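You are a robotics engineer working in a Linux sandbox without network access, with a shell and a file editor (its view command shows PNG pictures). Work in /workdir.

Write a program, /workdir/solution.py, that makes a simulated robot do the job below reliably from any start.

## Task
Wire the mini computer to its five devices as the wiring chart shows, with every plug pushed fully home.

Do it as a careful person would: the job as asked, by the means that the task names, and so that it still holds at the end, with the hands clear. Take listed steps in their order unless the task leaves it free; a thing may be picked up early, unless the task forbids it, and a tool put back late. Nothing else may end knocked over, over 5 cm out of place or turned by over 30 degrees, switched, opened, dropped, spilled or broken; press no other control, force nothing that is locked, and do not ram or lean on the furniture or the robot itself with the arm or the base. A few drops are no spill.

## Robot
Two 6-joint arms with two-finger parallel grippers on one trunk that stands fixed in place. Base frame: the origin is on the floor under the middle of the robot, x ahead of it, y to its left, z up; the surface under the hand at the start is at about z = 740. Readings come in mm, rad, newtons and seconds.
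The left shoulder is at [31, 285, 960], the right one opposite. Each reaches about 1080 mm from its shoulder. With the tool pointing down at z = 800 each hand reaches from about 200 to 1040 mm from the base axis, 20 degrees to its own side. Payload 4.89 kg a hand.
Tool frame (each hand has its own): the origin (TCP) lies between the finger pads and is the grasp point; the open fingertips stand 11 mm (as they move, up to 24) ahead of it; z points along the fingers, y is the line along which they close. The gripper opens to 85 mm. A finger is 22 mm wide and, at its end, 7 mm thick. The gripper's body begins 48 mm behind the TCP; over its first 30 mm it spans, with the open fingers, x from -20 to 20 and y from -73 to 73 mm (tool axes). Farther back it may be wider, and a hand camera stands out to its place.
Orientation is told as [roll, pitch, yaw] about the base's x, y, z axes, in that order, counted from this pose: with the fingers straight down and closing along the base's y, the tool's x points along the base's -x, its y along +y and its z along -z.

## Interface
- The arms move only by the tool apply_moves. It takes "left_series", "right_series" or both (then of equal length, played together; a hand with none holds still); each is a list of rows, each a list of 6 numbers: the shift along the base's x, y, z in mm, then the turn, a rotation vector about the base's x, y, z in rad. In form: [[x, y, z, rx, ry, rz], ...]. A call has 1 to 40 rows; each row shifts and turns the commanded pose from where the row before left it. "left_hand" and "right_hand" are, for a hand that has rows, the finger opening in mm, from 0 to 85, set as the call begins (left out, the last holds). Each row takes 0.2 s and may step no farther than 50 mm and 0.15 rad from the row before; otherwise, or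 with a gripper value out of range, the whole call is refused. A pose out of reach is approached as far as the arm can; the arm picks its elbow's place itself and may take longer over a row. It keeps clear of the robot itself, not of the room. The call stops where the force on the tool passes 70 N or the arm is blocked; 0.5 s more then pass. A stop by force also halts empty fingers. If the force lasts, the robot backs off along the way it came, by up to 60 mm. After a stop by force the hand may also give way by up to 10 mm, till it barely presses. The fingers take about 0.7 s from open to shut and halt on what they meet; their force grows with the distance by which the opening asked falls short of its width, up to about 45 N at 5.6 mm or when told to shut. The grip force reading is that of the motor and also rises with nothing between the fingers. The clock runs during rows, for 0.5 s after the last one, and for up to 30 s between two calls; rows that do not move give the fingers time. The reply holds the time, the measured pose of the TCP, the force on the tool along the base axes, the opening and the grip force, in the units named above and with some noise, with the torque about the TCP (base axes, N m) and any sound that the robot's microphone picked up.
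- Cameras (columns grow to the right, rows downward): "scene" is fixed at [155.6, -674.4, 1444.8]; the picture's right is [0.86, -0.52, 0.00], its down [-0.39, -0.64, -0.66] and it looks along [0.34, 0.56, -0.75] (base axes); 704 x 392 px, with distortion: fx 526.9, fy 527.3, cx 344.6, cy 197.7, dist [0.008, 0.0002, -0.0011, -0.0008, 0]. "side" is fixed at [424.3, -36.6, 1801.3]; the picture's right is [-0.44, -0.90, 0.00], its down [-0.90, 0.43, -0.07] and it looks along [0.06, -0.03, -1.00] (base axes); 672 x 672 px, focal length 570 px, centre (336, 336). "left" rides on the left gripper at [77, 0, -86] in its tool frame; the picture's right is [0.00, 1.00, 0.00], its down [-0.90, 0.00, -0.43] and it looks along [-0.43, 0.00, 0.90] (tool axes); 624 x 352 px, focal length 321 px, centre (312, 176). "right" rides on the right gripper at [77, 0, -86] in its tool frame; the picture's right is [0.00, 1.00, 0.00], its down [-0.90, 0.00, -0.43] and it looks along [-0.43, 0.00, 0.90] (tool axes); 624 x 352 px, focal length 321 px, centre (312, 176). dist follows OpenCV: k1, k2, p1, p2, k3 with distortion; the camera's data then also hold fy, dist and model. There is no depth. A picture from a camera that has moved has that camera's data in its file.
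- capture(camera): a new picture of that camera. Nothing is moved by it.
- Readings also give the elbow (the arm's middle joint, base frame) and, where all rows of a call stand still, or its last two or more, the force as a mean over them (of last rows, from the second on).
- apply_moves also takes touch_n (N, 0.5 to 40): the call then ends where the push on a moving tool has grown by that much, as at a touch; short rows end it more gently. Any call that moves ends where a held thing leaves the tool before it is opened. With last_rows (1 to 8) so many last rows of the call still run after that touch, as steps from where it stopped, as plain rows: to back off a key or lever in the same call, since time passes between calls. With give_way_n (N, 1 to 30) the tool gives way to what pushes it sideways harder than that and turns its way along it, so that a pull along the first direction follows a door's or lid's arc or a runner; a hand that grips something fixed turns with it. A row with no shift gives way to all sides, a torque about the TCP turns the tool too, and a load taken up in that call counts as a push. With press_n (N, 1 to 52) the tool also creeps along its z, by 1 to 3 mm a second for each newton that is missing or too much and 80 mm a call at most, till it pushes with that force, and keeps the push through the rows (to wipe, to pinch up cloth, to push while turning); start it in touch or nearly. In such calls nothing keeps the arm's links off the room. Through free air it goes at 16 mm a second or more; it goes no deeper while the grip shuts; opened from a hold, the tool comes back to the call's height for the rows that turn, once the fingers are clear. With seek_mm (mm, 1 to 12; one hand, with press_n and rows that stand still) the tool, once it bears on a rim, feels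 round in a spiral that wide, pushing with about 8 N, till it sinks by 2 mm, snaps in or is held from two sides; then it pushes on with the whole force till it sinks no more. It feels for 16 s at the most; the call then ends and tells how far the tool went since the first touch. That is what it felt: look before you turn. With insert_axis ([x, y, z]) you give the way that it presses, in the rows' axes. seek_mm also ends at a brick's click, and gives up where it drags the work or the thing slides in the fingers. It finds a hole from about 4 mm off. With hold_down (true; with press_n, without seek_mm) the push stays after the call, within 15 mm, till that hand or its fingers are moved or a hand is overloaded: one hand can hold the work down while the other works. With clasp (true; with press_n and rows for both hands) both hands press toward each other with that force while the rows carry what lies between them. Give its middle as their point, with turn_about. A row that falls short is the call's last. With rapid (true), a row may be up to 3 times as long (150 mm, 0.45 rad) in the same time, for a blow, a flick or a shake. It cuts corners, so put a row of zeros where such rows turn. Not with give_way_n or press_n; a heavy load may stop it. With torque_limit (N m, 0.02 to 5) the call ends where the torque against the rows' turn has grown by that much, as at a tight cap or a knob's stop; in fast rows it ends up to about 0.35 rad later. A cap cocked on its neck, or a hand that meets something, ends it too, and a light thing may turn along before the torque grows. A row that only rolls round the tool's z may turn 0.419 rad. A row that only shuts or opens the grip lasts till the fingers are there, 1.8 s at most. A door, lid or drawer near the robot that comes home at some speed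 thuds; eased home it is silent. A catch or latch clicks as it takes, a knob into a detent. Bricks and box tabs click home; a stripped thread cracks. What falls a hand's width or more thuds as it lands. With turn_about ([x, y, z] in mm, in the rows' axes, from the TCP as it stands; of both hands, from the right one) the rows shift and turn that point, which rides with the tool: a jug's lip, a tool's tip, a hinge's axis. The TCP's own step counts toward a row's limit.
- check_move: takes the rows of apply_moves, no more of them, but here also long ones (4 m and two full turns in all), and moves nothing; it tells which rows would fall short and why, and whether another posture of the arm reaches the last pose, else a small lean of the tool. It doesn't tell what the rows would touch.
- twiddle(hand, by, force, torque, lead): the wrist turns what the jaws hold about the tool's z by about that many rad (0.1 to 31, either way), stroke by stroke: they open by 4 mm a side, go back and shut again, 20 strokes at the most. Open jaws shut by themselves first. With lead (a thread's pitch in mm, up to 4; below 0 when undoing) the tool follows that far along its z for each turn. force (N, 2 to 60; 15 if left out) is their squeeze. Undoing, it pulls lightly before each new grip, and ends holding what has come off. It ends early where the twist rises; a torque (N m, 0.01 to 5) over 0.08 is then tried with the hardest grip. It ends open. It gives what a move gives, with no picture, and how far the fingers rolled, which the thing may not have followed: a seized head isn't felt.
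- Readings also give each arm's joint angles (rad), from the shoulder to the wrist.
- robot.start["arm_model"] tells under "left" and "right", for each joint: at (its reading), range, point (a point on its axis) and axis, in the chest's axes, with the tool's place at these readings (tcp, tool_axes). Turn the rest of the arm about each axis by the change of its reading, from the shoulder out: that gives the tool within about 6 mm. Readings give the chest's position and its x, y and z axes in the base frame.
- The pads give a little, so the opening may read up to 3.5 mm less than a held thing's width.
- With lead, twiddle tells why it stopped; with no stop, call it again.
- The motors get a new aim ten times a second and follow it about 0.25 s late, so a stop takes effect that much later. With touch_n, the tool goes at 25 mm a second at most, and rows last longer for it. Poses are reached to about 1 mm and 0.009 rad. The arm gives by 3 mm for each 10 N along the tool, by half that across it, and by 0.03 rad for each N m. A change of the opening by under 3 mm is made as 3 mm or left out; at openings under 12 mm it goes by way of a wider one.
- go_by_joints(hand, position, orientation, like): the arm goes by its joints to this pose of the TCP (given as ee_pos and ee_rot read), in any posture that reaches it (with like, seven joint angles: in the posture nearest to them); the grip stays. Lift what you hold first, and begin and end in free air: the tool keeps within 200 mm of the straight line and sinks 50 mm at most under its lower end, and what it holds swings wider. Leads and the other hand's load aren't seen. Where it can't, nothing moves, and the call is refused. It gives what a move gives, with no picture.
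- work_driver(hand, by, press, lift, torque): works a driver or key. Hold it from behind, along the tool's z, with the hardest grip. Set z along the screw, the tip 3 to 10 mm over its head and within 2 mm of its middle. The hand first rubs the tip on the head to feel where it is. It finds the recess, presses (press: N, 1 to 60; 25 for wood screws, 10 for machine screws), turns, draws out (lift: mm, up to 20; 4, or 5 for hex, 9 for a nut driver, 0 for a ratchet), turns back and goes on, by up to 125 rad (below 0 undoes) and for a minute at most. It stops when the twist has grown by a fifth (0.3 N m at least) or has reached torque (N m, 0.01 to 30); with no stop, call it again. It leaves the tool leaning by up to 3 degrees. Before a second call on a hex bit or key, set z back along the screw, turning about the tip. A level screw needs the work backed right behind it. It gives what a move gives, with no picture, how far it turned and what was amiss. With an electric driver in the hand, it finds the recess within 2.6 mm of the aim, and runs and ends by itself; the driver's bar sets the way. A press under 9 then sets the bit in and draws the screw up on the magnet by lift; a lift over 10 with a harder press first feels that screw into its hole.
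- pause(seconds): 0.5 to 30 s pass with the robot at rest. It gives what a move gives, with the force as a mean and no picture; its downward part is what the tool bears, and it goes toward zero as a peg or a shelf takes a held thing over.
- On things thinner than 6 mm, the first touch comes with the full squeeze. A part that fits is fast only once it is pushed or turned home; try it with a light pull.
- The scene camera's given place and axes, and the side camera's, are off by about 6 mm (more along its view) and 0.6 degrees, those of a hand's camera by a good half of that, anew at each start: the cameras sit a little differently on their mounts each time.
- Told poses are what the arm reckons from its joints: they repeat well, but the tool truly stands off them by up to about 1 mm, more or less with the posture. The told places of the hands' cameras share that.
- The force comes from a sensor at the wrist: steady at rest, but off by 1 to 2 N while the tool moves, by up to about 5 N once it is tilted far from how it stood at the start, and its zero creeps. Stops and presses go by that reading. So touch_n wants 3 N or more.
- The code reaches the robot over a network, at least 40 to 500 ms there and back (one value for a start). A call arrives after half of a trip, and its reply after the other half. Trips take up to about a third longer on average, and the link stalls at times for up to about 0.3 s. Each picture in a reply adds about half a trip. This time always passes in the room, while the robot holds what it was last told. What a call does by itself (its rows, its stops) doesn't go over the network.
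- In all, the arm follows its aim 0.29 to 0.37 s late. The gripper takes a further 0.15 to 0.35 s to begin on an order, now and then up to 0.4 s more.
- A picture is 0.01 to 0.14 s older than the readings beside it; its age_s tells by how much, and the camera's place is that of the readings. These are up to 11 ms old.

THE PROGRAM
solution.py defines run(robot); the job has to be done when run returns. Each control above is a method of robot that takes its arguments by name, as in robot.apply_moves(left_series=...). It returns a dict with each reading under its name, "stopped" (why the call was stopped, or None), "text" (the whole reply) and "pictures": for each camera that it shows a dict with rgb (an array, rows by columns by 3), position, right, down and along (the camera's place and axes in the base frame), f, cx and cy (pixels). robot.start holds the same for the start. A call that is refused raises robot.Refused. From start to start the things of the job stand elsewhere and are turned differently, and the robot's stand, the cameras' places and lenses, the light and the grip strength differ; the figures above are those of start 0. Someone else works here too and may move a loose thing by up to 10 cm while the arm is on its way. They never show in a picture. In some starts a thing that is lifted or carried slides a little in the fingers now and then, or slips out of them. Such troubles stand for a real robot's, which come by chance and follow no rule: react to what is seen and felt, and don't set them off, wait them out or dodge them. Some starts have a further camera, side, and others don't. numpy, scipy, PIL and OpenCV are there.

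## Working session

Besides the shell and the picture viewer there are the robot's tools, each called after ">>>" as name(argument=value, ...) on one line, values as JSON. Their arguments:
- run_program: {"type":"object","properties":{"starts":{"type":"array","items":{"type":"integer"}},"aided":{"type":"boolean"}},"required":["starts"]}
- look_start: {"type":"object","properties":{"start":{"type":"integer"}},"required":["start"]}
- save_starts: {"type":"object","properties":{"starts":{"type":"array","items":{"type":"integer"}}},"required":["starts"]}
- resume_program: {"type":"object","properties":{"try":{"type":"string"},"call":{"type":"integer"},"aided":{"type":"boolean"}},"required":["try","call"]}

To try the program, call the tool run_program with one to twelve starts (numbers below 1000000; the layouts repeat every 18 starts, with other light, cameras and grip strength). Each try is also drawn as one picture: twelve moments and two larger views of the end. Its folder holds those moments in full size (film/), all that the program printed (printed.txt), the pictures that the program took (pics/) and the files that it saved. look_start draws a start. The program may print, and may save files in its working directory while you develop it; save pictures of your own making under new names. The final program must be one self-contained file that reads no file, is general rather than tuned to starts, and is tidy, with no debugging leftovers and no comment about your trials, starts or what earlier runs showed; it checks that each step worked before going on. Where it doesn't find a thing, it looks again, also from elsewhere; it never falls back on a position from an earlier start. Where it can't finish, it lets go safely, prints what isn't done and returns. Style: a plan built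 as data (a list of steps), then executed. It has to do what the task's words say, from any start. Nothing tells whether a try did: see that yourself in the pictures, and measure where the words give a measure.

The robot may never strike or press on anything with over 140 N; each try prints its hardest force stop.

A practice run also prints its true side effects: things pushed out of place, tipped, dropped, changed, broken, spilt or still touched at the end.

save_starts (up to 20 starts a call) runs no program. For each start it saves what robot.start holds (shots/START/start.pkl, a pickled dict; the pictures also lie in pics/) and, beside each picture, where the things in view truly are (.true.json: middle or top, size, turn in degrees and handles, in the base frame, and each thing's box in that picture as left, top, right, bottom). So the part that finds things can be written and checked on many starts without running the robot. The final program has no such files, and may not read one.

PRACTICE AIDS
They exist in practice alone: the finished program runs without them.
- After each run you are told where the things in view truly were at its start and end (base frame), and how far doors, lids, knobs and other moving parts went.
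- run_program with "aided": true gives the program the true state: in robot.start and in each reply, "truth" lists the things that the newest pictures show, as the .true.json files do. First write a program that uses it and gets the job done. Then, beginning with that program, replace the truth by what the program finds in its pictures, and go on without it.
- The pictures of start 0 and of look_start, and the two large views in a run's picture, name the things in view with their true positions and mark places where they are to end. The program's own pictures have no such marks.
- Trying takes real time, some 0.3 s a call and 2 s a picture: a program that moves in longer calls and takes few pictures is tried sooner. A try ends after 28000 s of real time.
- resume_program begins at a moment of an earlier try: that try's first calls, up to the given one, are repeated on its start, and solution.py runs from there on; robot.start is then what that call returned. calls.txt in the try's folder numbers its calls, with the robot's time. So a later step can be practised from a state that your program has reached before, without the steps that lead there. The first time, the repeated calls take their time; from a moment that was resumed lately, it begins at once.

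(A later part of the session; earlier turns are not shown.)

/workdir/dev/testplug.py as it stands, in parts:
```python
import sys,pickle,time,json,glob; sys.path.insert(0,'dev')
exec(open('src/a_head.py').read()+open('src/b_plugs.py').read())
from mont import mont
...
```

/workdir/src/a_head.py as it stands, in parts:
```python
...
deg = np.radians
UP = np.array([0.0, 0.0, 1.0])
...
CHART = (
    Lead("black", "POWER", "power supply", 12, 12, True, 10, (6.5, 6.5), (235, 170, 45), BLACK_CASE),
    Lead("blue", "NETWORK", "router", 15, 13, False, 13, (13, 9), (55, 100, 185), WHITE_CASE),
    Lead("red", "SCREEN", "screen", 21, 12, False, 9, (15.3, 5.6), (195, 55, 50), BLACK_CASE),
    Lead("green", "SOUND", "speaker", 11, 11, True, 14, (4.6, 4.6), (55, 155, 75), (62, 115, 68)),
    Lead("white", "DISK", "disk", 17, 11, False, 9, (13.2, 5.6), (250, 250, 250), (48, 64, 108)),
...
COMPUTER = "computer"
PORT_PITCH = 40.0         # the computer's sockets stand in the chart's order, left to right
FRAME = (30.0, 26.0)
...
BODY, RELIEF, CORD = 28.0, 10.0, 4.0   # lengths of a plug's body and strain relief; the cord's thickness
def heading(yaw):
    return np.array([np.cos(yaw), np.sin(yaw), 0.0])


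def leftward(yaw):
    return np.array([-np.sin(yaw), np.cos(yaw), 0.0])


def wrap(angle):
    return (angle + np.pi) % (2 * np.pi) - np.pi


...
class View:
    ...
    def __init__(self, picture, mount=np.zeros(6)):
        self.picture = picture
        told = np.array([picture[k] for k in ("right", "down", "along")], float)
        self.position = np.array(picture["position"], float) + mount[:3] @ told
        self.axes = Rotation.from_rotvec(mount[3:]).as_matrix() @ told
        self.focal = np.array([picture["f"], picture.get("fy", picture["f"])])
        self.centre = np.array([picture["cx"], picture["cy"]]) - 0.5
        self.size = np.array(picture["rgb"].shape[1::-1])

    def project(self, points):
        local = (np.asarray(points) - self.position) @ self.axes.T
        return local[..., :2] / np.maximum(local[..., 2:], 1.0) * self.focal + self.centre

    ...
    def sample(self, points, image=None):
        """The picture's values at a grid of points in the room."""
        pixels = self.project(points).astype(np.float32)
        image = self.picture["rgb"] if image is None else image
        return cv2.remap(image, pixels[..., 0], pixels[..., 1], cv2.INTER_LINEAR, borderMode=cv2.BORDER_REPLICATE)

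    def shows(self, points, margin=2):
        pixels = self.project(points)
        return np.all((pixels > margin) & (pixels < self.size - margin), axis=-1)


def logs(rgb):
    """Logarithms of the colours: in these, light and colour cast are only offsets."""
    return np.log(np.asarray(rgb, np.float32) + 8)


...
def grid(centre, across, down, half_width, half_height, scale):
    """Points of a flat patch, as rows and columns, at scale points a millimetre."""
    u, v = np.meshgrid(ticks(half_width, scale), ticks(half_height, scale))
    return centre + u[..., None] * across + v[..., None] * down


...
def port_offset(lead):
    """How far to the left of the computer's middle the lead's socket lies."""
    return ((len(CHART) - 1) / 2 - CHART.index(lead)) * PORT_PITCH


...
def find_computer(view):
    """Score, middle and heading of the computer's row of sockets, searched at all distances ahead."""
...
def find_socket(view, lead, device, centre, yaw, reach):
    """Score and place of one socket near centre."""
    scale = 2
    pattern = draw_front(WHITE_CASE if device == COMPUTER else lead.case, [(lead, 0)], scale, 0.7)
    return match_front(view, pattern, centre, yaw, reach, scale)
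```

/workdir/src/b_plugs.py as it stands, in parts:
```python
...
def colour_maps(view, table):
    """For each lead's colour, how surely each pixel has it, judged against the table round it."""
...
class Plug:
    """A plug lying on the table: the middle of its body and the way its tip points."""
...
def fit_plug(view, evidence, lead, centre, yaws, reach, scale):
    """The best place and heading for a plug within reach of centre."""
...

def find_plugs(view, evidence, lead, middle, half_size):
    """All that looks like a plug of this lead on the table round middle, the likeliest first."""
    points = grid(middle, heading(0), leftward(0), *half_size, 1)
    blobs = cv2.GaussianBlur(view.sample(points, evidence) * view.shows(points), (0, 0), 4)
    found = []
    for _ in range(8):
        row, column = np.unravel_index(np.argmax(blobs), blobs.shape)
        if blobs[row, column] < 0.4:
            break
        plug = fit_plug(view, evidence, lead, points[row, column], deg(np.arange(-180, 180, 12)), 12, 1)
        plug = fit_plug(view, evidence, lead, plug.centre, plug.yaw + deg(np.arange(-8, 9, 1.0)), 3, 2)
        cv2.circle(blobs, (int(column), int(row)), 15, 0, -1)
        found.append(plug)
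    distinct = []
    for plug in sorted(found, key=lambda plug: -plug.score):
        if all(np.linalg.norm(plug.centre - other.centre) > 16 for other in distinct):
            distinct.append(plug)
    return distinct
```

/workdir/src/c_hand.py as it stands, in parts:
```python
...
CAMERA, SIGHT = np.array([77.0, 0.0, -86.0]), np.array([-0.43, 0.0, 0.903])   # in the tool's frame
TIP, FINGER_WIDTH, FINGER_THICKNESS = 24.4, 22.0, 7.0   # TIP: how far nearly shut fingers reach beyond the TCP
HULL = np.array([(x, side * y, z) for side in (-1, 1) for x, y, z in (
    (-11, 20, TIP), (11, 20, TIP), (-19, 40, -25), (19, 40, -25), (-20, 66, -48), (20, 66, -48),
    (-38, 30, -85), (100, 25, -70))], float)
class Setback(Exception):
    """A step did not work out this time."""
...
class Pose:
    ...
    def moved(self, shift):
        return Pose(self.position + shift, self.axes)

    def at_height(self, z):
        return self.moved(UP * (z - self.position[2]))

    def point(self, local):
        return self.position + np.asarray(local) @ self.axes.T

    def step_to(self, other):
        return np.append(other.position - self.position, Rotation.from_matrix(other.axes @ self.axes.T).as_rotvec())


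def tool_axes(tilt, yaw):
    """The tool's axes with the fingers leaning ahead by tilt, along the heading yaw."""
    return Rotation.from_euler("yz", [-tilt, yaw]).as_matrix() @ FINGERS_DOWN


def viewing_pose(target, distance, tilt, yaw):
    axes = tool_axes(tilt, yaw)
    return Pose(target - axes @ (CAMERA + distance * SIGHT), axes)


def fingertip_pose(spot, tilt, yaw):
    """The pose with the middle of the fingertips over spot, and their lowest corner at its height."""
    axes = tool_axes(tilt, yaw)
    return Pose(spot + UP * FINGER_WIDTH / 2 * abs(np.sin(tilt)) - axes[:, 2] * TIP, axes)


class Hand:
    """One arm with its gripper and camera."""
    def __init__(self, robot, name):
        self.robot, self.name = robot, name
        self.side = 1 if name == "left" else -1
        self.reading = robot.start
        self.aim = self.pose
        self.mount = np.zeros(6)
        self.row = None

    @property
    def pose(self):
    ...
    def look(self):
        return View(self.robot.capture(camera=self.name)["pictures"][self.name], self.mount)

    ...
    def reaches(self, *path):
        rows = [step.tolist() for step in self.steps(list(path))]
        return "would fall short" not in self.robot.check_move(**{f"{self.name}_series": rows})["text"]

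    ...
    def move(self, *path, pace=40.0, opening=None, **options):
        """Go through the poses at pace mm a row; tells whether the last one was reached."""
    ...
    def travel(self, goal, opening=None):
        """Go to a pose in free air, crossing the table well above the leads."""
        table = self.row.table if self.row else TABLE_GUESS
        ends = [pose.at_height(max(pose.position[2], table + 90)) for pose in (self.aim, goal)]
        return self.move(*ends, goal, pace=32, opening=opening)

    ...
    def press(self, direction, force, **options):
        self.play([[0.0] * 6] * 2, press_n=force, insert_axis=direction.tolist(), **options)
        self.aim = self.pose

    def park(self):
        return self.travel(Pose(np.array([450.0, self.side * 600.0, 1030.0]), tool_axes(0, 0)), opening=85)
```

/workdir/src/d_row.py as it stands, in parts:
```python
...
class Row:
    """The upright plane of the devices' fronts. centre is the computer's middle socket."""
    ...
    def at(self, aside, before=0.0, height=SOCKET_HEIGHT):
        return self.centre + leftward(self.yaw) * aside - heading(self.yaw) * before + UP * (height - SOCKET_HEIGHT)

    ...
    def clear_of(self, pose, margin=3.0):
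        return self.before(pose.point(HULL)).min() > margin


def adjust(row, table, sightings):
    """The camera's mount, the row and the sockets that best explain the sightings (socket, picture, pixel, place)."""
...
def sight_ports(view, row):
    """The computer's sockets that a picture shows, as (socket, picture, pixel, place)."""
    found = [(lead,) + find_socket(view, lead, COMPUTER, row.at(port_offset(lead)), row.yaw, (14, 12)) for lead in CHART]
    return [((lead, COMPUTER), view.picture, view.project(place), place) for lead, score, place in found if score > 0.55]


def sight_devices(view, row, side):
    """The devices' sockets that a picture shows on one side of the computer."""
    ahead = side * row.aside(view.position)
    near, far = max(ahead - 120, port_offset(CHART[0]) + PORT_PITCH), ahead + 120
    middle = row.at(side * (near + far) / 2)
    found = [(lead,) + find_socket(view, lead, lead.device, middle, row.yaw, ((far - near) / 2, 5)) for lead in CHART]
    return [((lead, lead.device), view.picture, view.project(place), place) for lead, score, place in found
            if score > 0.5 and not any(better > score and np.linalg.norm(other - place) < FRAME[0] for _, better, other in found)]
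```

```bash
cd /workdir && python3 - <<'E'
s=open('src/a_head.py').read()
s=s.replace('''        self.size = np.array(picture["rgb"].shape[1::-1])
''','''        self.size = np.array([picture["rgb"].shape[1], self.centre[1] + 0.15 * self.focal[1]])   # up to the open fingers
''')
open('src/a_head.py','w').write(s)
s=open('src/c_hand.py').read()
s=s.replace('(-20, 66, -48), (20, 66, -48)','(-20, 73, -48), (20, 73, -48)')
s=s.replace('''        self.row = None
''','''        self.row = None
        self.sockets = {}
''')
open('src/c_hand.py','w').write(s)
s=open('src/d_row.py').read()
i=s.index('def sight_devices')
s=s[:i]+'''def hue(rgb):
    r, g, b = logs(np.median(np.reshape(rgb, (-1, 3)), axis=0))
    return np.array([b - r, g - (r + b) / 2])


def sight_devices(view, row, side):
    """The devices' sockets that a picture shows on one side of the computer."""
    ahead = side * row.aside(view.position)
    near, far = max(ahead - 120, port_offset(CHART[0]) + PORT_PITCH), ahead + 120
    middle = side * (near + far) / 2
    cast = hue(view.sample(grid(row.at(middle, 40, 0), leftward(row.yaw), heading(row.yaw), 80, 25, 0.5)))
    found = []
    for lead in CHART:
        score, place = find_socket(view, lead, lead.device, row.at(middle), row.yaw, ((far - near) / 2, 5))
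        case = hue(view.sample(grid(place, leftward(row.yaw), UP, *FRAME, 1)[10:-10, 12:-12])) - cast
        found.append((lead, score - 0.3 * np.linalg.norm(case - 0.75 * hue(lead.case)), place))
    return [((lead, lead.device), view.picture, view.project(place), place) for lead, score, place in found
            if score > 0.48 and not any(better > score and np.linalg.norm(other - place) < FRAME[0] for _, better, other in found)]


def find_row(hands):
    """Look ahead from several places till the computer's sockets are seen."""
    for ahead, aside in ((440, 110), (440, 300), (520, 130), (380, 110)):
        for hand in hands:
            hand.travel(Pose(np.array([ahead, hand.side * (aside + 20), 930.0]), tool_axes(deg(30), 0)), opening=85)
            score, centre, yaw = find_computer(hand.look())
            hand.park()
            if score > 0.62:
                for each in hands:
                    each.row = Row(centre, yaw)
                return
    raise Setback("the computer is not in view")


def feel_table(hand):
    """The table's height, by a light touch on a bare spot."""
    row = hand.row
    survey = Survey(hand, hand.side * 100)
    spot = next(survey.bare_spots(row.at(hand.side * 100, 70, 0), 12), None)
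    if spot is None:
        raise Setback("no bare spot on the table")
    hand.travel(fingertip_pose(spot + UP * 15, 0, row.yaw), opening=8)
    if hand.move(hand.aim.moved(-UP * 30), pace=1.5, touch_n=4):
        raise Setback("the table was not felt")
    table = hand.pose.point([0, 0, TIP])[2]
    hand.move(hand.aim.moved(UP * 40))
    return table


def measure(hand):
    """Calibrate the hand's camera, and place the computer's sockets and those of the devices on the hand's side."""
    sightings = []
    for distance, tilt, turn in ((230, 25, 35), (210, 35, 0), (230, 25, -35), (240, 5, 0)):
        hand.travel(viewing_pose(hand.row.centre, distance, deg(tilt), hand.row.yaw + deg(turn)), opening=85)
        sightings += sight_ports(hand.look(), hand.row)
    if len(sightings) < 12:
        raise Setback("the computer's sockets are not seen well")
    hand.mount, hand.row, _ = adjust(hand.row, hand.row.table, sightings)
    table = feel_table(hand)
    hand.mount, hand.row, _ = adjust(hand.row, table, sightings)
    devices = []
    for aside in (150, 220, 290, 360):
        hand.travel(viewing_pose(hand.row.at(hand.side * aside), 215, deg(25), hand.row.yaw), opening=85)
        devices += sight_devices(hand.look(), hand.row, hand.side)
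    confirmed = [one for one in devices
                 if sum(other[0] == one[0] and np.linalg.norm(other[3] - one[3]) < 6 for other in devices) > 1]
    hand.mount, hand.row, hand.sockets = adjust(hand.row, table, sightings + confirmed)
'''
open('src/d_row.py','w').write(s)
E
cat > src/c2_survey.py <<'E'


# ---------------------------------------------------------------- looking over the table

class Survey:
    """A look down at the leads, from over a place that far to the left of the computer and before it."""

    def __init__(self, hand, aside, before=170.0):
        self.row = row = hand.row
        axes = tool_axes(deg(-10), row.yaw)
        hand.travel(Pose(row.at(aside, before, 360) - axes @ CAMERA, axes), opening=85)
        self.view = hand.look()
        self.maps = colour_maps(self.view, row.table)
        self.points = grid(row.at(aside, 175, CORD), heading(row.yaw), leftward(row.yaw), 165, 340, 1)

    def plugs(self, lead):
        points = self.points + UP * (lead.height / 2 - CORD)
        return [plug for plug in find_plugs(self.view, self.maps[lead.colour], lead, points) if plug.score > 0.5]

    def bare_spots(self, wanted, length):
        """Places for something that reaches length mm ahead and back, the nearest to wanted and the barest first."""
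        taken = self.view.sample(self.points, np.maximum.reduce(list(self.maps.values()))) > 0.5
        taken |= ~self.view.shows(self.points)
        taken = cv2.dilate(taken.astype(np.uint8), np.ones((1, 2 * int(length) + 1), np.uint8), borderValue=1)
        room = cv2.distanceTransform(1 - taken, cv2.DIST_L2, 3)[::8, ::8].ravel()
        spots = self.points[::8, ::8].reshape(-1, 3) - UP * CORD
        cost = np.linalg.norm(spots - wanted, axis=1) - 8 * np.minimum(room, 30)
        return (spots[k] for k in np.argsort(cost) if room[k] > 14 and self.row.before(spots[k]) > 45)
E
python3 - <<'E'
s=open('/workdir/src/b_plugs.py').read()
s=s.replace('''def find_plugs(view, evidence, lead, middle, half_size):
    """All that looks like a plug of this lead on the table round middle, the likeliest first."""
    points = grid(middle, heading(0), leftward(0), *half_size, 1)
''','''def find_plugs(view, evidence, lead, points):
    """All that looks like a plug of this lead on a level grid of points, the likeliest first."""
''')
s=s.replace('''        found.append(plug)
''','''        if view.shows([plug.at(-BODY), plug.at(BODY / 2 + 3)]).all():
            found.append(plug)
''')
open('/workdir/src/b_plugs.py','w').write(s)
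E
cat > /workdir/src/e_wire.py <<'E'


# ---------------------------------------------------------------- handling the plugs

TILT = deg(20)       # of the fingers at a socket: it keeps the gripper's body off the devices
SET_BACK = 5.0       # from the front of the plug's body to the fingers
GAP = 3.5            # between each open finger and the plug
HOVER = 56.0


@dataclass
class Hold:
    """A plug in the fingers. front is the middle of its body's front, in the tool's frame."""
    lead: Lead
    tilt: float
    turn: float      # from the plug's heading to the tool's
    front: np.ndarray

    def pose(self, front, yaw):
        axes = tool_axes(self.tilt, yaw + self.turn)
        return Pose(front - axes @ self.front, axes)


def grasp_pose(plug, table, tilt, turn=0.0, along=None):
    if along is None:
        along = BODY / 2 - SET_BACK - FINGER_WIDTH / 2 * np.cos(tilt)
    return fingertip_pose(np.append(plug.at(along)[:2], table + 1), tilt, plug.yaw + turn)


def can_take(hand, pose):
    return hand.row.clear_of(pose) and hand.reaches(pose.moved(UP * 110), pose)


def clutter(view, maps, plug, table, along, inner, outer):
    """The area of other cords where fingers would stand, between inner and outer mm from the plug's axis."""
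    lead = plug.lead
    half = FINGER_WIDTH / 2 + 1
    points = grid(np.append(plug.at(along)[:2], table + CORD), heading(plug.yaw), leftward(plug.yaw), half, outer, 2)
    others = view.sample(points, np.maximum.reduce([maps[other.colour] for other in CHART if other != lead]))
    aside = np.abs((points - plug.centre) @ leftward(plug.yaw))
    return float((others * (aside >= inner) > 0.6).sum() / 4)


def inspect(hand, plug, tilt, turn):
    """Hover over the plug and find it again, closely."""
    for _ in range(3):
        if not hand.travel(grasp_pose(plug, hand.row.table, tilt, turn).moved(UP * HOVER), opening=85):
            raise Setback("the hand does not get over the plug")
        view = hand.look()
        maps = colour_maps(view, hand.row.table)
        seen = fit_plug(view, maps[plug.lead.colour], plug.lead, plug.centre, plug.yaw + deg(np.arange(-30, 31, 5)), 16, 1)
        seen = fit_plug(view, maps[plug.lead.colour], plug.lead, seen.centre, seen.yaw + deg(np.arange(-5, 5.1, 0.5)), 3, 3)
        print("   inspect", seen)
        if seen.score < 0.5:
            break
        if np.linalg.norm(seen.centre - plug.centre) < 8 and abs(seen.yaw - plug.yaw) < deg(12):
            return seen, view, maps
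        plug = seen
    raise Setback("the plug is not where it was")


def comb(hand, plug, view, maps, tilt, turn):
    """Set the fingers down before or behind the plug and plough other cords off it."""
    table, lead = hand.row.table, plug.lead
    stations = [-along for along in range(28, 72, 6)] + [along + lead.pin for along in range(28, 46, 6)]
    stations = [along for along in stations if hand.row.clear_of(grasp_pose(plug, table, tilt, turn, along))]
    start = min(stations, key=lambda along: clutter(view, maps, plug, table, along, 0, 14) + abs(along) / 10)
    end = -np.sign(start) * 22
    while not hand.row.clear_of(grasp_pose(plug, table, tilt, turn, end)):
        end += np.sign(start - end) * 2
    print("   comb", start, end)
    landing = grasp_pose(plug, table, tilt, turn, start)
    hand.move(landing.moved(UP * HOVER), landing.moved(UP * 25), pace=15, opening=12 if start < 0 else 2)
    hand.move(landing, pace=3, touch_n=4)
    hand.grip(lead.width + 2 * GAP + 2)
    hand.move(landing, pace=2, touch_n=4)
    hand.move(hand.aim.moved(heading(plug.yaw) * (end - start)), pace=4, touch_n=6)
    hand.grip(lead.width + 24)
    hand.move(hand.aim.moved(UP * HOVER), pace=15)


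def pick(hand, plug, tilt, turn):
    lead, table = plug.lead, hand.row.table
    for attempt in range(4):
        plug, view, maps = inspect(hand, plug, tilt, turn)
        area = clutter(view, maps, plug, table, -1, 0, lead.width / 2 + GAP + FINGER_THICKNESS)
        print("   clutter", area)
        if area < 15 or attempt == 3:
            break
        comb(hand, plug, view, maps, tilt, turn)
    pose = grasp_pose(plug, table, tilt, turn)
    hand.move(pose.moved(UP * 30), pace=15, opening=lead.width + 2 * GAP)
    hand.grip(lead.width + 2 * GAP)
    hand.move(pose, pace=3, touch_n=4)
    short = hand.pose.position[2] - pose.position[2]
    hand.grip(0)
    print("   grasp short", round(short, 1), "opening", hand.opening)
    if short > 2.5 or not -2.5 < hand.opening - lead.width < 1.5:
        raise Setback("the plug did not come to lie well in the fingers")
    front = (plug.at(BODY / 2) - hand.pose.position) @ hand.pose.axes * [1, 0, 1]
    return Hold(lead, tilt, turn, front)


def carry(hand, hold, goal):
    """Take the held plug over the leads to goal; it ends early if the cord pulls or the plug slips out."""
    height = hold.pose(hand.row.at(0, 0, 58), hand.row.yaw).position[2]
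    arrived = hand.move(hand.aim.at_height(height), goal.at_height(height), goal, pace=10, touch_n=10)
    if hand.opening < hold.lead.width - 3.5:
        raise Setback("the plug slipped out")
    return arrived


def let_go(hand):
    hand.grip(min(max(hand.opening, 8) + 2 * GAP + 2, 85))
    hand.move(hand.aim.moved(UP * 20), hand.aim.moved(UP * 50 - heading(hand.row.yaw) * 15), pace=10)


def lay_ready(hand, plug, survey):
    """Move an awkwardly lying plug to a bare spot, pointing at the devices."""
    row, lead = hand.row, plug.lead
    turns = sorted((0.0, np.pi, -np.pi), key=lambda turn: abs(wrap(plug.yaw - row.yaw) + turn))[:2]
    grips = [(deg(tilt), turn) for turn in turns for tilt in (0, -10, 10, -20, 20)]
    grip = next((grip for grip in grips if can_take(hand, grasp_pose(plug, row.table, *grip))), None)
    spots = survey.bare_spots(row.at(row.aside(plug.centre), 80, 0), 22)
    spot = next((spot for spot in spots if can_take(hand, grasp_pose(Plug(lead, spot - heading(row.yaw) * 10, row.yaw, 1), row.table, TILT))), None)
    if grip is None or spot is None:
        raise Setback("the plug lies out of reach")
    print("   lay ready", grip, spot)
    hold = pick(hand, plug, *grip)
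    yaw = row.yaw if grip[1] == 0 else row.yaw + np.sign(wrap(plug.yaw - row.yaw)) * deg(70)
    goal = hold.pose(spot + heading(yaw) * BODY / 2 + UP * lead.height / 2, yaw)
    carry(hand, hold, goal.moved(UP * 12))
    hand.move(goal, pace=2, touch_n=4)
    let_go(hand)
    return Plug(lead, spot + UP * lead.height / 2, yaw, 1)


def insert(hand, hold, socket):
    row, lead = hand.row, hold.lead
    ahead = heading(row.yaw)
    if not carry(hand, hold, hold.pose(socket - ahead * (lead.pin + 15), row.yaw)):
        raise Setback("the cord is caught")
    hand.look()
    hand.move(hold.pose(socket, row.yaw), pace=2, touch_n=4)
    print("   touch gap", row.before(hand.pose.point(hold.front)) - lead.pin, hand.reading["stopped"])
    for force in (35, 50):
        hand.press(ahead, force, seek_mm=6)
        gap = row.before(hand.pose.point(hold.front))
        print("   press gap", gap, hand.reading["stopped"], "snap" in hand.reading["text"], hand.pose.step_to(hold.pose(socket, row.yaw)))
        if "snap" in hand.reading["text"]:
            let_go(hand)
            return
    hand.look()
    hand.move(hand.aim.moved(-ahead * 50), pace=5)
    hand.move(hand.aim.moved(-UP * 30), pace=3, touch_n=4)
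    raise Setback("the plug did not go home")


def connect(hands, lead, seated):
    hand = next((hand for hand in hands if (lead, lead.device) in hand.sockets), None)
    if hand is None:
        raise Setback(f"the {lead.device} was not found")
    for other in hands:
        if other is not hand:
            other.park()
    row = hand.row
    for _ in range(8):
        free = [(lead, device) for device in (COMPUTER, lead.device) if (lead, device) not in seated]
        if not free:
            return
        try:
            middle = np.mean([row.aside(hand.sockets[lead, device]) for device in (COMPUTER, lead.device)])
            plugs = []
            for aside, before in ((middle, 170), (middle + hand.side * 150, 250), (middle - hand.side * 150, 250), (middle, 120)):
                survey = Survey(hand, aside, before)
                plugs = [plug for plug in survey.plugs(lead) if not any(
                    np.linalg.norm(survey.view.project(plug.centre) - survey.view.project(hand.sockets[socket] - heading(row.yaw) * 14)) < 20
                    for socket in seated if socket[0] == lead)][:len(free)]
                print("  survey", plugs)
                if len(plugs) == len(free):
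                    break
            if not plugs:
                raise Setback("no plug in view")
            plugs.sort(key=lambda plug: row.aside(plug.centre))
            free.sort(key=lambda socket: row.aside(hand.sockets[socket]))
            pairs = [(plugs[0], free[0], -1), (plugs[-1], free[-1], 1)]
            plug, socket, _ = max(pairs, key=lambda pair: pair[2] * (row.aside(hand.sockets[pair[1]]) - row.aside(pair[0].centre)))
            if abs(wrap(plug.yaw - row.yaw)) > deg(100) or not can_take(hand, grasp_pose(plug, row.table, TILT)):
                plug = lay_ready(hand, plug, survey)
            insert(hand, pick(hand, plug, TILT, 0.0), hand.sockets[socket])
            seated.add(socket)
            print("seated", socket)
        except Setback as setback:
            print("setback:", lead, setback)
            let_go(hand)


def run(robot):
    hands = [Hand(robot, "left"), Hand(robot, "right")]
    for hand in hands:
        hand.park()
    find_row(hands)
    for hand in hands:
        measure(hand)
        print(hand.name, hand.mount, hand.row, {k[0]: v for k, v in hand.sockets.items() if k[1] != COMPUTER})
        hand.park()
    seated = set()
    for k in (4, 0, 1, 2, 3):
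        connect(hands, CHART[k], seated)
    for hand in hands:
        Survey(hand, hand.side * 140, 90)
        hand.park()
    print("RESULT", len(seated))
E
cat > /workdir/dev/tail.py <<'E'


# ================================================================ DEV ONLY
import builtins, pickle, time, traceback
np.set_printoptions(precision=1, suppress=True, linewidth=220)
_run = run
_text = open("log.txt", "w")
_calls = []


def print(*a):
    a = [round(float(x), 2) if isinstance(x, (float, np.floating)) else x for x in a]
    builtins.print(f"[{len(_calls)}]", *a, file=_text, flush=True)


Plug.__repr__ = lambda p: f"<{p.lead} {p.centre} {np.degrees(p.yaw):.0f}deg {p.score:.2f}>"


class _Spy:
    def __init__(self, robot):
        self._robot, self.start, self.Refused = robot, robot.start, robot.Refused

    def __getattr__(self, name):
        def call(**kw):
            reply = getattr(self._robot, name)(**kw)
            keep = {k: v for k, v in reply.items() if k != "pictures"}
            keep["pictures"] = {c: {k: v for k, v in p.items() if k != "rgb"} for c, p in reply.get("pictures", {}).items()}
            import inspect as _i
            stack = [f.function for f in _i.stack(0)[1:7]]
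            _calls.append(dict(name=name, args=kw, reply=keep, stack=stack, mounts={h.name: (h.mount, h.row and (h.row.centre, h.row.yaw)) for h in _hands}))
            if reply.get("stopped") and name != "check_move":
                print("      stop:", "<".join(stack[1:4]), reply["stopped"][:150])
            return reply
        return call


_hands = []
_init = Hand.__init__


def _new_init(self, *a):
    _init(self, *a)
    _hands.append(self)


Hand.__init__ = _new_init


def run(robot):
    t0 = time.time()
    try:
        _run(_Spy(robot))
    except Exception:
        print(traceback.format_exc())
    pickle.dump(_calls, open("calls.pkl", "wb"))
    print("real", round(time.time() - t0), "sim", _hands[0].reading["time"], _hands[1].reading["time"])
    _text.close()
    lines = open("log.txt").read().splitlines()
    builtins.print(sum("setback" in l for l in lines), "setbacks;", *[l[:120] for l in lines[-2:]])
E
cat > /workdir/dev/build.sh <<'E'
#!/bin/bash
cd /workdir
cat src/a_head.py src/b_plugs.py src/c_hand.py src/c2_survey.py src/d_row.py src/e_wire.py > solution.py
[ -f src/f_plan.py ] && cat src/f_plan.py >> solution.py
[ "$1" != final ] && cat dev/tail.py >> solution.py
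python3 -m py_compile solution.py && wc -l solution.py
E
chmod +x /workdir/dev/build.sh; /workdir/dev/build.sh
```

```text
816 solution.py
```

>>> run_program(starts=[0], aided=true)

```text
start 0: the program ran to its end; ended at 1337 s after 463 calls; force stops 0; side effects: none; picture: runs/008_start0/film.png
truly, at the start (base frame, mm): blue network lead middle [402.0, 221.0, 743.0]; blue network plug middle [520.0, 285.0, 746.0], turned -80.0 degrees; blue network plug middle [535.0, 202.0, 746.0], turned -80.0 degrees; black power lead middle [449.0, 122.0, 743.0]; black power plug middle [580.0, 143.0, 746.0], turned -99.0 degrees; black power plug middle [566.0, 60.0, 746.0], turned -99.0 degrees; white disk lead middle [472.0, -12.0, 742.0]; white disk plug middle [604.0, -3.0, 745.0], turned -104.0 degrees; white disk plug middle [583.0, -84.0, 745.0], turned -104.0 degrees; red screen lead middle [412.0, -125.0, 743.0]; red screen plug middle [540.0, -155.0, 746.0], turned -122.0 degrees; red screen plug middle [496.0, -227.0, 746.0], turned -122.0 degrees; green sound lead middle [388.0, -420.0, 742.0]; green sound plug middle [474.0, -317.0, 745.0], turned -58.0 degrees; green sound plug middle [519.0, -388.0, 745.0], turned -58.0 degrees; wiring chart middle [914.0, -60.0, 943.0], turned -90.0 degrees
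truly, at the end (base frame, mm): blue network lead middle [526.0, 92.0, 759.0]; blue network plug middle [642.0, 205.0, 774.0], turned -91.0 degrees; blue network plug middle [642.0, -20.0, 774.0], turned -91.0 degrees; black power lead middle [517.0, 59.0, 755.0]; black power plug middle [641.0, 110.0, 774.0], turned -90.0 degrees; black power plug middle [641.0, 20.0, 774.0], turned -90.0 degrees; white disk lead middle [517.0, -170.0, 753.0]; white disk plug middle [640.0, -139.0, 773.0], turned -93.0 degrees; white disk plug middle [640.0, -219.0, 773.0], turned -93.0 degrees; red screen lead middle [549.0, -224.0, 758.0]; red screen plug middle [640.0, -61.0, 774.0], turned -87.0 degrees; red screen plug middle [640.0, -389.0, 775.0], turned -91.0 degrees; green sound lead middle [524.0, -203.0, 759.0]; green sound plug middle [643.0, -100.0, 774.0], turned -90.0 degrees; green sound plug middle [643.0, -310.0, 774.0], turned -90.0 degrees
8 setbacks; [463] RESULT 10 [463] real 1765 sim 1328.4 1336.7
```

```bash
cd /workdir && cut -c1-230 runs/008_start0/log.txt
```

```text
[17]       stop: <genexpr><move<feel_table stopped in row 16 (left hand): the force on the tool changed by as much as was asked; the commanded pose now lies on the row's line, as far along as t
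[26] left [ 0.1 -0.3 -1.7 -0.  -0.  -0. ] Row(centre=array([655.3, -60.1, 774.2]), yaw=np.float64(-0.001212023401608658)) {black: array([655.7, 109.9, 773.8]), blue: array([655.5, 204.9, 773.9])}
[39]       stop: <genexpr><move<feel_table stopped in row 16 (right hand): the force on the tool changed by as much as was asked; the commanded pose now lies on the row's line, as far along as 
[48] right [ 2.6  2.3 -0.9  0.  -0.  -0. ] Row(centre=array([654.7, -60.4, 773.8]), yaw=np.float64(0.0018997028231372173)) {green: array([ 655.4, -310.8,  773.3]), white: array([ 655.3, -220.5,  773.4]), red: array([ 655. , -390.4
[52]   survey [<white [583.9 -83.6 745.3] -12deg 0.87>, <white [604.8  -1.5 745.3] -12deg 0.75>]
[55]    inspect <white [588.3 -86.3 745.3] -14deg 0.84>
[55]    clutter 0.25
[59]    grasp short 0.2 opening 17.3
[62]       stop: <genexpr><move<insert stopped in row 13 (right hand): the force on the tool changed by as much as was asked; the commanded pose now lies on the row's line, as far along as 
[62]    touch gap -6.3 stopped in row 13 (right hand): the force on the tool changed by as much as was asked; the commanded pose now lies on the row's line, as far along as the tool got
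[63]       stop: press<insert<connect stopped in row 2 (right hand): it sank and bears again, or is held from two sides; the commanded pose is now the measured one
[63]    press gap -5.44 stopped in row 2 (right hand): it sank and bears again, or is held from two sides; the commanded pose is now the measured one True [-7.  -0.5 -1.8  0.  -0.1  0. ]
[65] seated (white, 'disk')
[67]   survey [<white [606.5  -3.5 745.3] 25deg 0.81>]
[70]    inspect <white [607.6  -5.  745.3] 24deg 0.88>
[70]    clutter 0.0
[74]    grasp short 0.1 opening 17.3
[77]       stop: <genexpr><move<insert stopped in row 12 (right hand): the force on the tool changed by as much as was asked; the commanded pose now lies on the row's line, as far along as 
[77]    touch gap -2.69 stopped in row 12 (right hand): the force on the tool changed by as much as was asked; the commanded pose now lies on the row's line, as far along as the tool got
[78]       stop: press<insert<connect stopped in row 2 (right hand): it sank and bears again, or is held from two sides; the commanded pose is now the measured one
[78]    press gap 2.33 stopped in row 2 (right hand): it sank and bears again, or is held from two sides; the commanded pose is now the measured one False [-1.7  0.3 -4.4  0.  -0.2 -0. ]
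[79]       stop: press<insert<connect stopped in row 2 (right hand): it sank and bears again, or is held from two sides; the commanded pose is now the measured one
[79]    press gap -3.04 stopped in row 2 (right hand): it sank and bears again, or is held from two sides; the commanded pose is now the measured one False [-11.8  -1.   -7.1   0.   -0.3   0. ]
[82] setback: white the plug did not go home
[86]   survey [<white [ 594.5 -136.6  745.3] -22deg 0.83>]
[89]    inspect <white [ 595.  -138.6  745.3] -24deg 0.87>
[89]    clutter 0.0
[93]    grasp short 0.4 opening 16.8
[96]       stop: <genexpr><move<insert stopped in row 11 (right hand): the force on the tool changed by as much as was asked; the commanded pose now lies on the row's line, as far along as 
[96]    touch gap -2.33 stopped in row 11 (right hand): the force on the tool changed by as much as was asked; the commanded pose now lies on the row's line, as far along as the tool got
[97]       stop: press<insert<connect stopped in row 2 (right hand): it sank and bears again, or is held from two sides; the commanded pose is now the measured one
[97]    press gap 2.59 stopped in row 2 (right hand): it sank and bears again, or is held from two sides; the commanded pose is now the measured one False [-1.3 -1.6 -3.8  0.  -0.2  0. ]
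[98]       stop: press<insert<connect stopped in row 2 (right hand): it sank and bears again, or is held from two sides; the commanded pose is now the measured one
[98]    press gap -1.9 stopped in row 2 (right hand): it sank and bears again, or is held from two sides; the commanded pose is now the measured one False [-10.8  -1.   -4.9  -0.   -0.3   0. ]
[101] setback: white the plug did not go home
[105]   survey [<white [ 595.7 -137.4  745.3] -22deg 0.82>]
[108]    inspect <white [ 596.2 -138.6  745.3] -23deg 0.87>
[108]    clutter 0.0
[112]    grasp short 0.7 opening 16.8
[115]       stop: <genexpr><move<insert stopped in row 12 (right hand): the force on the tool changed by as much as was asked; the commanded pose now lies on the row's line, as far along as 
[115]    touch gap -2.8 stopped in row 12 (right hand): the force on the tool changed by as much as was asked; the commanded pose now lies on the row's line, as far along as the tool got
[116]       stop: press<insert<connect stopped in row 2 (right hand): it sank and bears again, or is held from two sides; the commanded pose is now the measured one
[116]    press gap 2.81 stopped in row 2 (right hand): it sank and bears again, or is held from two sides; the commanded pose is now the measured one False [-1.  -1.7 -3.8  0.  -0.2  0.1]
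[117]       stop: press<insert<connect stopped in row 2 (right hand): it sank and bears again, or is held from two sides; the commanded pose is now the measured one
[117]    press gap -1.69 stopped in row 2 (right hand): it sank and bears again, or is held from two sides; the commanded pose is now the measured one False [-10.6  -1.   -4.6  -0.   -0.3   0. ]
[120] setback: white the plug did not go home
[124]   survey [<white [ 596.6 -137.4  745.3] -22deg 0.85>]
[127]    inspect <white [ 596.6 -139.   745.3] -23deg 0.88>
[127]    clutter 0.0
[131]    grasp short 0.3 opening 16.8
[134]       stop: <genexpr><move<insert stopped in row 12 (right hand): the force on the tool changed by as much as was asked; the commanded pose now lies on the row's line, as far along as 
[134]    touch gap -2.59 stopped in row 12 (right hand): the force on the tool changed by as much as was asked; the commanded pose now lies on the row's line, as far along as the tool got
[135]       stop: press<insert<connect stopped in row 2 (right hand): it sank and bears again, or is held from two sides; the commanded pose is now the measured one
[135]    press gap -0.82 stopped in row 2 (right hand): it sank and bears again, or is held from two sides; the commanded pose is now the measured one True [-4.5 -1.6 -2.4  0.  -0.2  0. ]
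[137] seated (white, 'computer')
[140]   survey [<black [581.3 142.8 746.2] -9deg 0.93>, <black [568.1  60.7 746.2] -8deg 0.90>]
[143]    inspect <black [567.5  61.1 746.2] -11deg 0.79>
[143]    clutter 0.0
[147]    grasp short -0.6 opening 12.0
[150]       stop: <genexpr><move<insert stopped in row 10 (left hand): the force on the tool changed by as much as was asked; the commanded pose now lies on the row's line, as far along as t
[150]    touch gap -1.07 stopped in row 10 (left hand): the force on the tool changed by as much as was asked; the commanded pose now lies on the row's line, as far along as the tool got
[151]       stop: press<insert<connect stopped in row 2 (left hand): it sank and bears again, or is held from two sides; the commanded pose is now the measured one
[151]    press gap -2.13 stopped in row 2 (left hand): it sank and bears again, or is held from two sides; the commanded pose is now the measured one True [-6.   0.8 -0.3 -0.  -0.2 -0. ]
[153] seated (black, 'computer')
[155]   survey [<black [585.4 145.2 746.2] 6deg 0.91>]
[158]    inspect <black [584.  146.8 746.2] 6deg 0.83>
[158]    clutter 0.0
[162]    grasp short -0.2 opening 11.5
[165]       stop: <genexpr><move<insert stopped in row 11 (left hand): the force on the tool changed by as much as was asked; the commanded pose now lies on the row's line, as far along as t
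[165]    touch gap -2.21 stopped in row 11 (left hand): the force on the tool changed by as much as was asked; the commanded pose now lies on the row's line, as far along as the tool got
[166]       stop: press<insert<connect stopped in row 2 (left hand): it sank and bears again, or is held from two sides; the commanded pose is now the measured one
[166]    press gap -1.27 stopped in row 2 (left hand): it sank and bears again, or is held from two sides; the commanded pose is now the measured one True [-5.1  0.6 -0.6 -0.  -0.2 -0. ]
[168] seated (black, 'power supply')
[171]   survey [<blue [535.1 202.2 746.7] 12deg 0.88>, <blue [520.4 284.3 746.7] 11deg 0.88>]
[174]    inspect <blue [534.7 202.6 746.7] 10deg 0.94>
[174]    clutter 61.0
[174]    comb 41 -22
[183]    inspect <blue [535.2 202.5 746.7] 10deg 0.95>
[183]    clutter 74.75
[183]    comb 41 -22
[192]    inspect <blue [534.9 202.5 746.7] 10deg 0.95>
[192]    clutter 73.25
[192]    comb 41 -22
[201]    inspect <blue [534.9 202.5 746.7] 10deg 0.95>
[201]    clutter 73.25
[205]    grasp short -0.4 opening 14.9
[208]       stop: <genexpr><move<insert stopped in row 12 (left hand): the force on the tool changed by as much as was asked; the commanded pose now lies on the row's line, as far along as t
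[208]    touch gap -2.94 stopped in row 12 (left hand): the force on the tool changed by as much as was asked; the commanded pose now lies on the row's line, as far along as the tool got
[209]       stop: press<insert<connect stopped in row 2 (left hand): it sank and bears again, or is held from two sides; the commanded pose is now the measured one
[209]    press gap -0.77 stopped in row 2 (left hand): it sank and bears again, or is held from two sides; the commanded pose is now the measured one True [-2.6  0.5 -1.2 -0.  -0.1  0. ]
[211] seated (blue, 'computer')
[213]   survey [<blue [523.2 280.2 746.7] 62deg 0.87>]
[216]    inspect <blue [522.9 281.  746.7] 60deg 0.93>
[216]    clutter 0.0
[220]    grasp short 0.2 opening 14.9
[223]       stop: <genexpr><move<insert stopped in row 13 (left hand): the force on the tool changed by as much as was asked; the commanded pose now lies on the row's line, as far along as t
[223]    touch gap -5.77 stopped in row 13 (left hand): the force on the tool changed by as much as was asked; the commanded pose now lies on the row's line, as far along as the tool got
[224]       stop: press<insert<connect stopped in row 2 (left hand): it sank and bears again, or is held from two sides; the commanded pose is now the measured one
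[224]    press gap 3.01 stopped in row 2 (left hand): it sank and bears again, or is held from two sides; the commanded pose is now the measured one False [-0.8 -0.5 -2.3 -0.  -0.2  0. ]
[225]       stop: press<insert<connect stopped in row 2 (left hand): it sank and bears again, or is held from two sides; the commanded pose is now the measured one
[225]    press gap -4.2 stopped in row 2 (left hand): it sank and bears again, or is held from two sides; the commanded pose is now the measured one True [-13.1  -0.2  -1.9  -0.   -0.3   0. ]
[227] seated (blue, 'router')
[230]   survey [<red [ 495.9 -227.6  745.8] -27deg 0.93>, <red [ 540.7 -154.8  745.8] -30deg 0.89>]
[233]    inspect <red [ 495.6 -228.1  745.8] -27deg 0.87>
[233]    clutter 85.75
[233]    comb 43 -22
[242]    inspect <red [ 495.4 -228.2  745.8] -27deg 0.89>
[242]    clutter 80.0
[242]    comb 43 -22
[251]    inspect <red [ 496.  -228.4  745.8] -27deg 0.88>
[251]    clutter 78.0
[251]    comb 43 -22
[260]    inspect <red [ 495.5 -228.   745.8] -27deg 0.88>
[260]    clutter 83.0
[263]       stop: <genexpr><move<pick stopped in row 11 (right hand): the force on the tool changed by as much as was asked; the commanded pose now lies on the row's line, as far along as 
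[264]    grasp short 2.0 opening 21.1
[267]       stop: <genexpr><move<insert stopped in row 12 (right hand): the force on the tool changed by as much as was asked; the commanded pose now lies on the row's line, as far along as 
[267]    touch gap -0.73 stopped in row 12 (right hand): the force on the tool changed by as much as was asked; the commanded pose now lies on the row's line, as far along as the tool got
[268]       stop: press<insert<connect stopped in row 2 (right hand): it sank and bears again, or is held from two sides; the commanded pose is now the measured one
[268]    press gap 4.35 stopped in row 2 (right hand): it sank and bears again, or is held from two sides; the commanded pose is now the measured one False [ 0.1 -1.  -4.1  0.  -0.2  0. ]
[269]       stop: press<insert<connect stopped in row 2 (right hand): it sank and bears again, or is held from two sides; the commanded pose is now the measured one
[269]    press gap -0.81 stopped in row 2 (right hand): it sank and bears again, or is held from two sides; the commanded pose is now the measured one False [-9.7  0.9 -4.9 -0.  -0.3 -0. ]
[272]       stop: <genexpr><move<insert stopped in row 11 (right hand): the force on the tool changed by as much as was asked; the commanded pose now lies on the row's line, as far along as 
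[272] setback: red the plug did not go home
[276]   survey [<red [ 589.6 -388.1  745.8] -12deg 0.90>, <red [ 543.5 -142.8  745.8] 24deg 0.62>]
[279]    inspect <red [ 544.  -143.5  745.8] 24deg 0.77>
[279]    clutter 121.75
[279]    comb -70 22
[288]    inspect <red [ 544.5 -144.9  745.8] 23deg 0.81>
[288]    clutter 121.0
[288]    comb -40 22
[297]    inspect <red [ 544.9 -145.1  745.8] 28deg 0.95>
[297]    clutter 0.25
[301]    grasp short -0.4 opening 21.1
[304]       stop: <genexpr><move<insert stopped in row 11 (right hand): the force on the tool changed by as much as was asked; the commanded pose now lies on the row's line, as far along as 
[304]    touch gap -2.31 stopped in row 11 (right hand): the force on the tool changed by as much as was asked; the commanded pose now lies on the row's line, as far along as the tool got
[305]       stop: press<insert<connect stopped in row 2 (right hand): it sank and bears again, or is held from two sides; the commanded pose is now the measured one
[305]    press gap -0.7 stopped in row 2 (right hand): it sank and bears again, or is held from two sides; the commanded pose is now the measured one True [-3.  -0.2 -1.8  0.  -0.1  0. ]
[307] seated (red, 'computer')
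[309]   survey [<red [ 581.8 -380.7  745.8] -34deg 0.92>]
[312]    inspect <red [ 582.7 -381.9  745.8] -33deg 0.96>
[312]    clutter 0.0
[316]    grasp short 0.0 opening 20.9
[319]       stop: <genexpr><move<insert stopped in row 12 (right hand): the force on the tool changed by as much as was asked; the commanded pose now lies on the row's line, as far along as 
[319]    touch gap -2.72 stopped in row 12 (right hand): the force on the tool changed by as much as was asked; the commanded pose now lies on the row's line, as far along as the tool got
[320]       stop: press<insert<connect stopped in row 2 (right hand): it sank and bears again, or is held from two sides; the commanded pose is now the measured one
[320]    press gap 2.6 stopped in row 2 (right hand): it sank and bears again, or is held from two sides; the commanded pose is now the measured one False [-1.4 -1.8 -4.   0.  -0.2  0. ]
[321]       stop: press<insert<connect stopped in row 2 (right hand): it sank and bears again, or is held from two sides; the commanded pose is now the measured one
[321]    press gap -1.82 stopped in row 2 (right hand): it sank and bears again, or is held from two sides; the commanded pose is now the measured one False [-10.5  -2.2  -4.5   0.1  -0.3   0. ]
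[324] setback: red the plug did not go home
[328]   survey [<red [ 583.  -383.   745.8] -49deg 0.93>]
[331]    inspect <red [ 583.  -384.2  745.8] -49deg 0.95>
[331]    clutter 0.0
[335]    grasp short -0.2 opening 20.9
[338]       stop: <genexpr><move<insert stopped in row 11 (right hand): the force on the tool changed by as much as was asked; the commanded pose now lies on the row's line, as far along as 
[338]    touch gap -1.04 stopped in row 11 (right hand): the force on the tool changed by as much as was asked; the commanded pose now lies on the row's line, as far along as the tool got
[339]       stop: press<insert<connect stopped in row 2 (right hand): it sank and bears again, or is held from two sides; the commanded pose is now the measured one
[339]    press gap 3.3 stopped in row 2 (right hand): it sank and bears again, or is held from two sides; the commanded pose is now the measured one False [-0.7 -1.6 -4.6  0.  -0.2  0. ]
[340]       stop: press<insert<connect stopped in row 2 (right hand): it sank and bears again, or is held from two sides; the commanded pose is now the measured one
[340]    press gap -3.22 stopped in row 2 (right hand): it sank and bears again, or is held from two sides; the commanded pose is now the measured one False [-11.7   0.6  -6.4  -0.   -0.3  -0. ]
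[343] setback: red the plug did not go home
[347]   survey [<red [ 580.7 -377.7  745.8] -53deg 0.93>]
[350]    inspect <red [ 580.4 -378.6  745.8] -53deg 0.95>
[350]    clutter 0.0
[354]    grasp short 0.2 opening 20.9
[357]       stop: <genexpr><move<insert stopped in row 11 (right hand): the force on the tool changed by as much as was asked; the commanded pose now lies on the row's line, as far along as 
[357]    touch gap -1.91 stopped in row 11 (right hand): the force on the tool changed by as much as was asked; the commanded pose now lies on the row's line, as far along as the tool got
[358]       stop: press<insert<connect stopped in row 2 (right hand): it sank and bears again, or is held from two sides; the commanded pose is now the measured one
[358]    press gap 4.26 stopped in row 2 (right hand): it sank and bears again, or is held from two sides; the commanded pose is now the measured one False [ 0.  -1.6 -4.5  0.  -0.2  0. ]
[359]       stop: press<insert<connect stopped in row 2 (right hand): it sank and bears again, or is held from two sides; the commanded pose is now the measured one
[359]    press gap -1.72 stopped in row 2 (right hand): it sank and bears again, or is held from two sides; the commanded pose is now the measured one False [-10.5  -2.1  -4.4   0.1  -0.3   0. ]
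[362]       stop: <genexpr><move<insert stopped in row 11 (right hand): the force on the tool changed by as much as was asked; the commanded pose now lies on the row's line, as far along as 
[362] setback: red the plug did not go home
[366]   survey [<red [ 594.  -390.7  745.8] -45deg 0.92>]
[369]    inspect <red [ 593.9 -391.3  745.8] -44deg 0.96>
[369]    clutter 20.0
[369]    comb -34 16
[378]    inspect <red [ 594.1 -391.4  745.8] -44deg 0.96>
[378]    clutter 18.25
[378]    comb -34 16
[387]    inspect <red [ 593.8 -391.5  745.8] -44deg 0.95>
[387]    clutter 23.0
[387]    comb -34 16
[396]    inspect <red [ 593.9 -391.4  745.8] -44deg 0.96>
[396]    clutter 4.5
[400]    grasp short -0.1 opening 20.9
[403]       stop: <genexpr><move<insert stopped in row 11 (right hand): the force on the tool changed by as much as was asked; the commanded pose now lies on the row's line, as far along as 
[403]    touch gap -0.99 stopped in row 11 (right hand): the force on the tool changed by as much as was asked; the commanded pose now lies on the row's line, as far along as the tool got
[404]       stop: press<insert<connect stopped in row 2 (right hand): it sank and bears again, or is held from two sides; the commanded pose is now the measured one
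[404]    press gap 2.65 stopped in row 2 (right hand): it sank and bears again, or is held from two sides; the commanded pose is now the measured one False [-1.4 -1.  -3.8  0.  -0.2  0. ]
[405]       stop: press<insert<connect stopped in row 2 (right hand): it sank and bears again, or is held from two sides; the commanded pose is now the measured one
[405]    press gap -1.68 stopped in row 2 (right hand): it sank and bears again, or is held from two sides; the commanded pose is now the measured one False [-10.1   0.9  -3.8  -0.1  -0.3  -0. ]
[408]       stop: <genexpr><move<insert stopped in row 11 (right hand): the force on the tool changed by as much as was asked; the commanded pose now lies on the row's line, as far along as 
[408] setback: red the plug did not go home
[412]   survey [<red [ 584.5 -381.3  745.8] -52deg 0.92>]
[415]    inspect <red [ 584.2 -382.4  745.8] -52deg 0.96>
[415]    clutter 0.0
[419]    grasp short 0.5 opening 20.9
[422]       stop: <genexpr><move<insert stopped in row 12 (right hand): the force on the tool changed by as much as was asked; the commanded pose now lies on the row's line, as far along as 
[422]    touch gap -1.37 stopped in row 12 (right hand): the force on the tool changed by as much as was asked; the commanded pose now lies on the row's line, as far along as the tool got
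[423]       stop: press<insert<connect stopped in row 2 (right hand): it sank and bears again, or is held from two sides; the commanded pose is now the measured one
[423]    press gap 1.51 stopped in row 2 (right hand): it sank and bears again, or is held from two sides; the commanded pose is now the measured one False [-2.9 -0.7 -2.7  0.  -0.2  0. ]
[424]       stop: press<insert<connect stopped in row 2 (right hand): it sank and bears again, or is held from two sides; the commanded pose is now the measured one
[424]    press gap -3.05 stopped in row 2 (right hand): it sank and bears again, or is held from two sides; the commanded pose is now the measured one True [-11.8  -0.5  -2.8   0.   -0.3  -0. ]
[426] seated (red, 'screen')
[429]   survey [<green [ 516.9 -388.9  745.3] 33deg 0.89>, <green [ 487.5 -290.6  745.3] 33deg 0.89>]
[432]    inspect <green [ 489.  -290.5  745.3] 33deg 0.96>
[432]    clutter 1.5
[436]    grasp short -0.7 opening 10.8
[439]       stop: <genexpr><move<insert stopped in row 11 (right hand): the force on the tool changed by as much as was asked; the commanded pose now lies on the row's line, as far along as 
[439]    touch gap -1.48 stopped in row 11 (right hand): the force on the tool changed by as much as was asked; the commanded pose now lies on the row's line, as far along as the tool got
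[440]       stop: press<insert<connect stopped in row 2 (right hand): it sank and bears again, or is held from two sides; the commanded pose is now the measured one
[440]    press gap -2.19 stopped in row 2 (right hand): it sank and bears again, or is held from two sides; the commanded pose is now the measured one True [-6.3 -0.3 -0.5 -0.  -0.2  0. ]
[442] seated (green, 'computer')
[444]   survey [<green [ 529.4 -385.7  745.3] -60deg 0.93>]
[447]    inspect <green [ 529.5 -386.5  745.3] -58deg 0.95>
[447]    clutter 8.25
[451]    grasp short -0.3 opening 10.8
[454]       stop: <genexpr><move<insert stopped in row 10 (right hand): the force on the tool changed by as much as was asked; the commanded pose now lies on the row's line, as far along as 
[454]    touch gap -1.05 stopped in row 10 (right hand): the force on the tool changed by as much as was asked; the commanded pose now lies on the row's line, as far along as the tool got
[455]       stop: press<insert<connect stopped in row 2 (right hand): it sank and bears again, or is held from two sides; the commanded pose is now the measured one
[455]    press gap -3.8 stopped in row 2 (right hand): it sank and bears again, or is held from two sides; the commanded pose is now the measured one True [-7.7 -0.3 -0.8 -0.  -0.2  0. ]
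[457] seated (green, 'speaker')
[463] RESULT 10
[463] real 1765 sim 1328.4 1336.7
```

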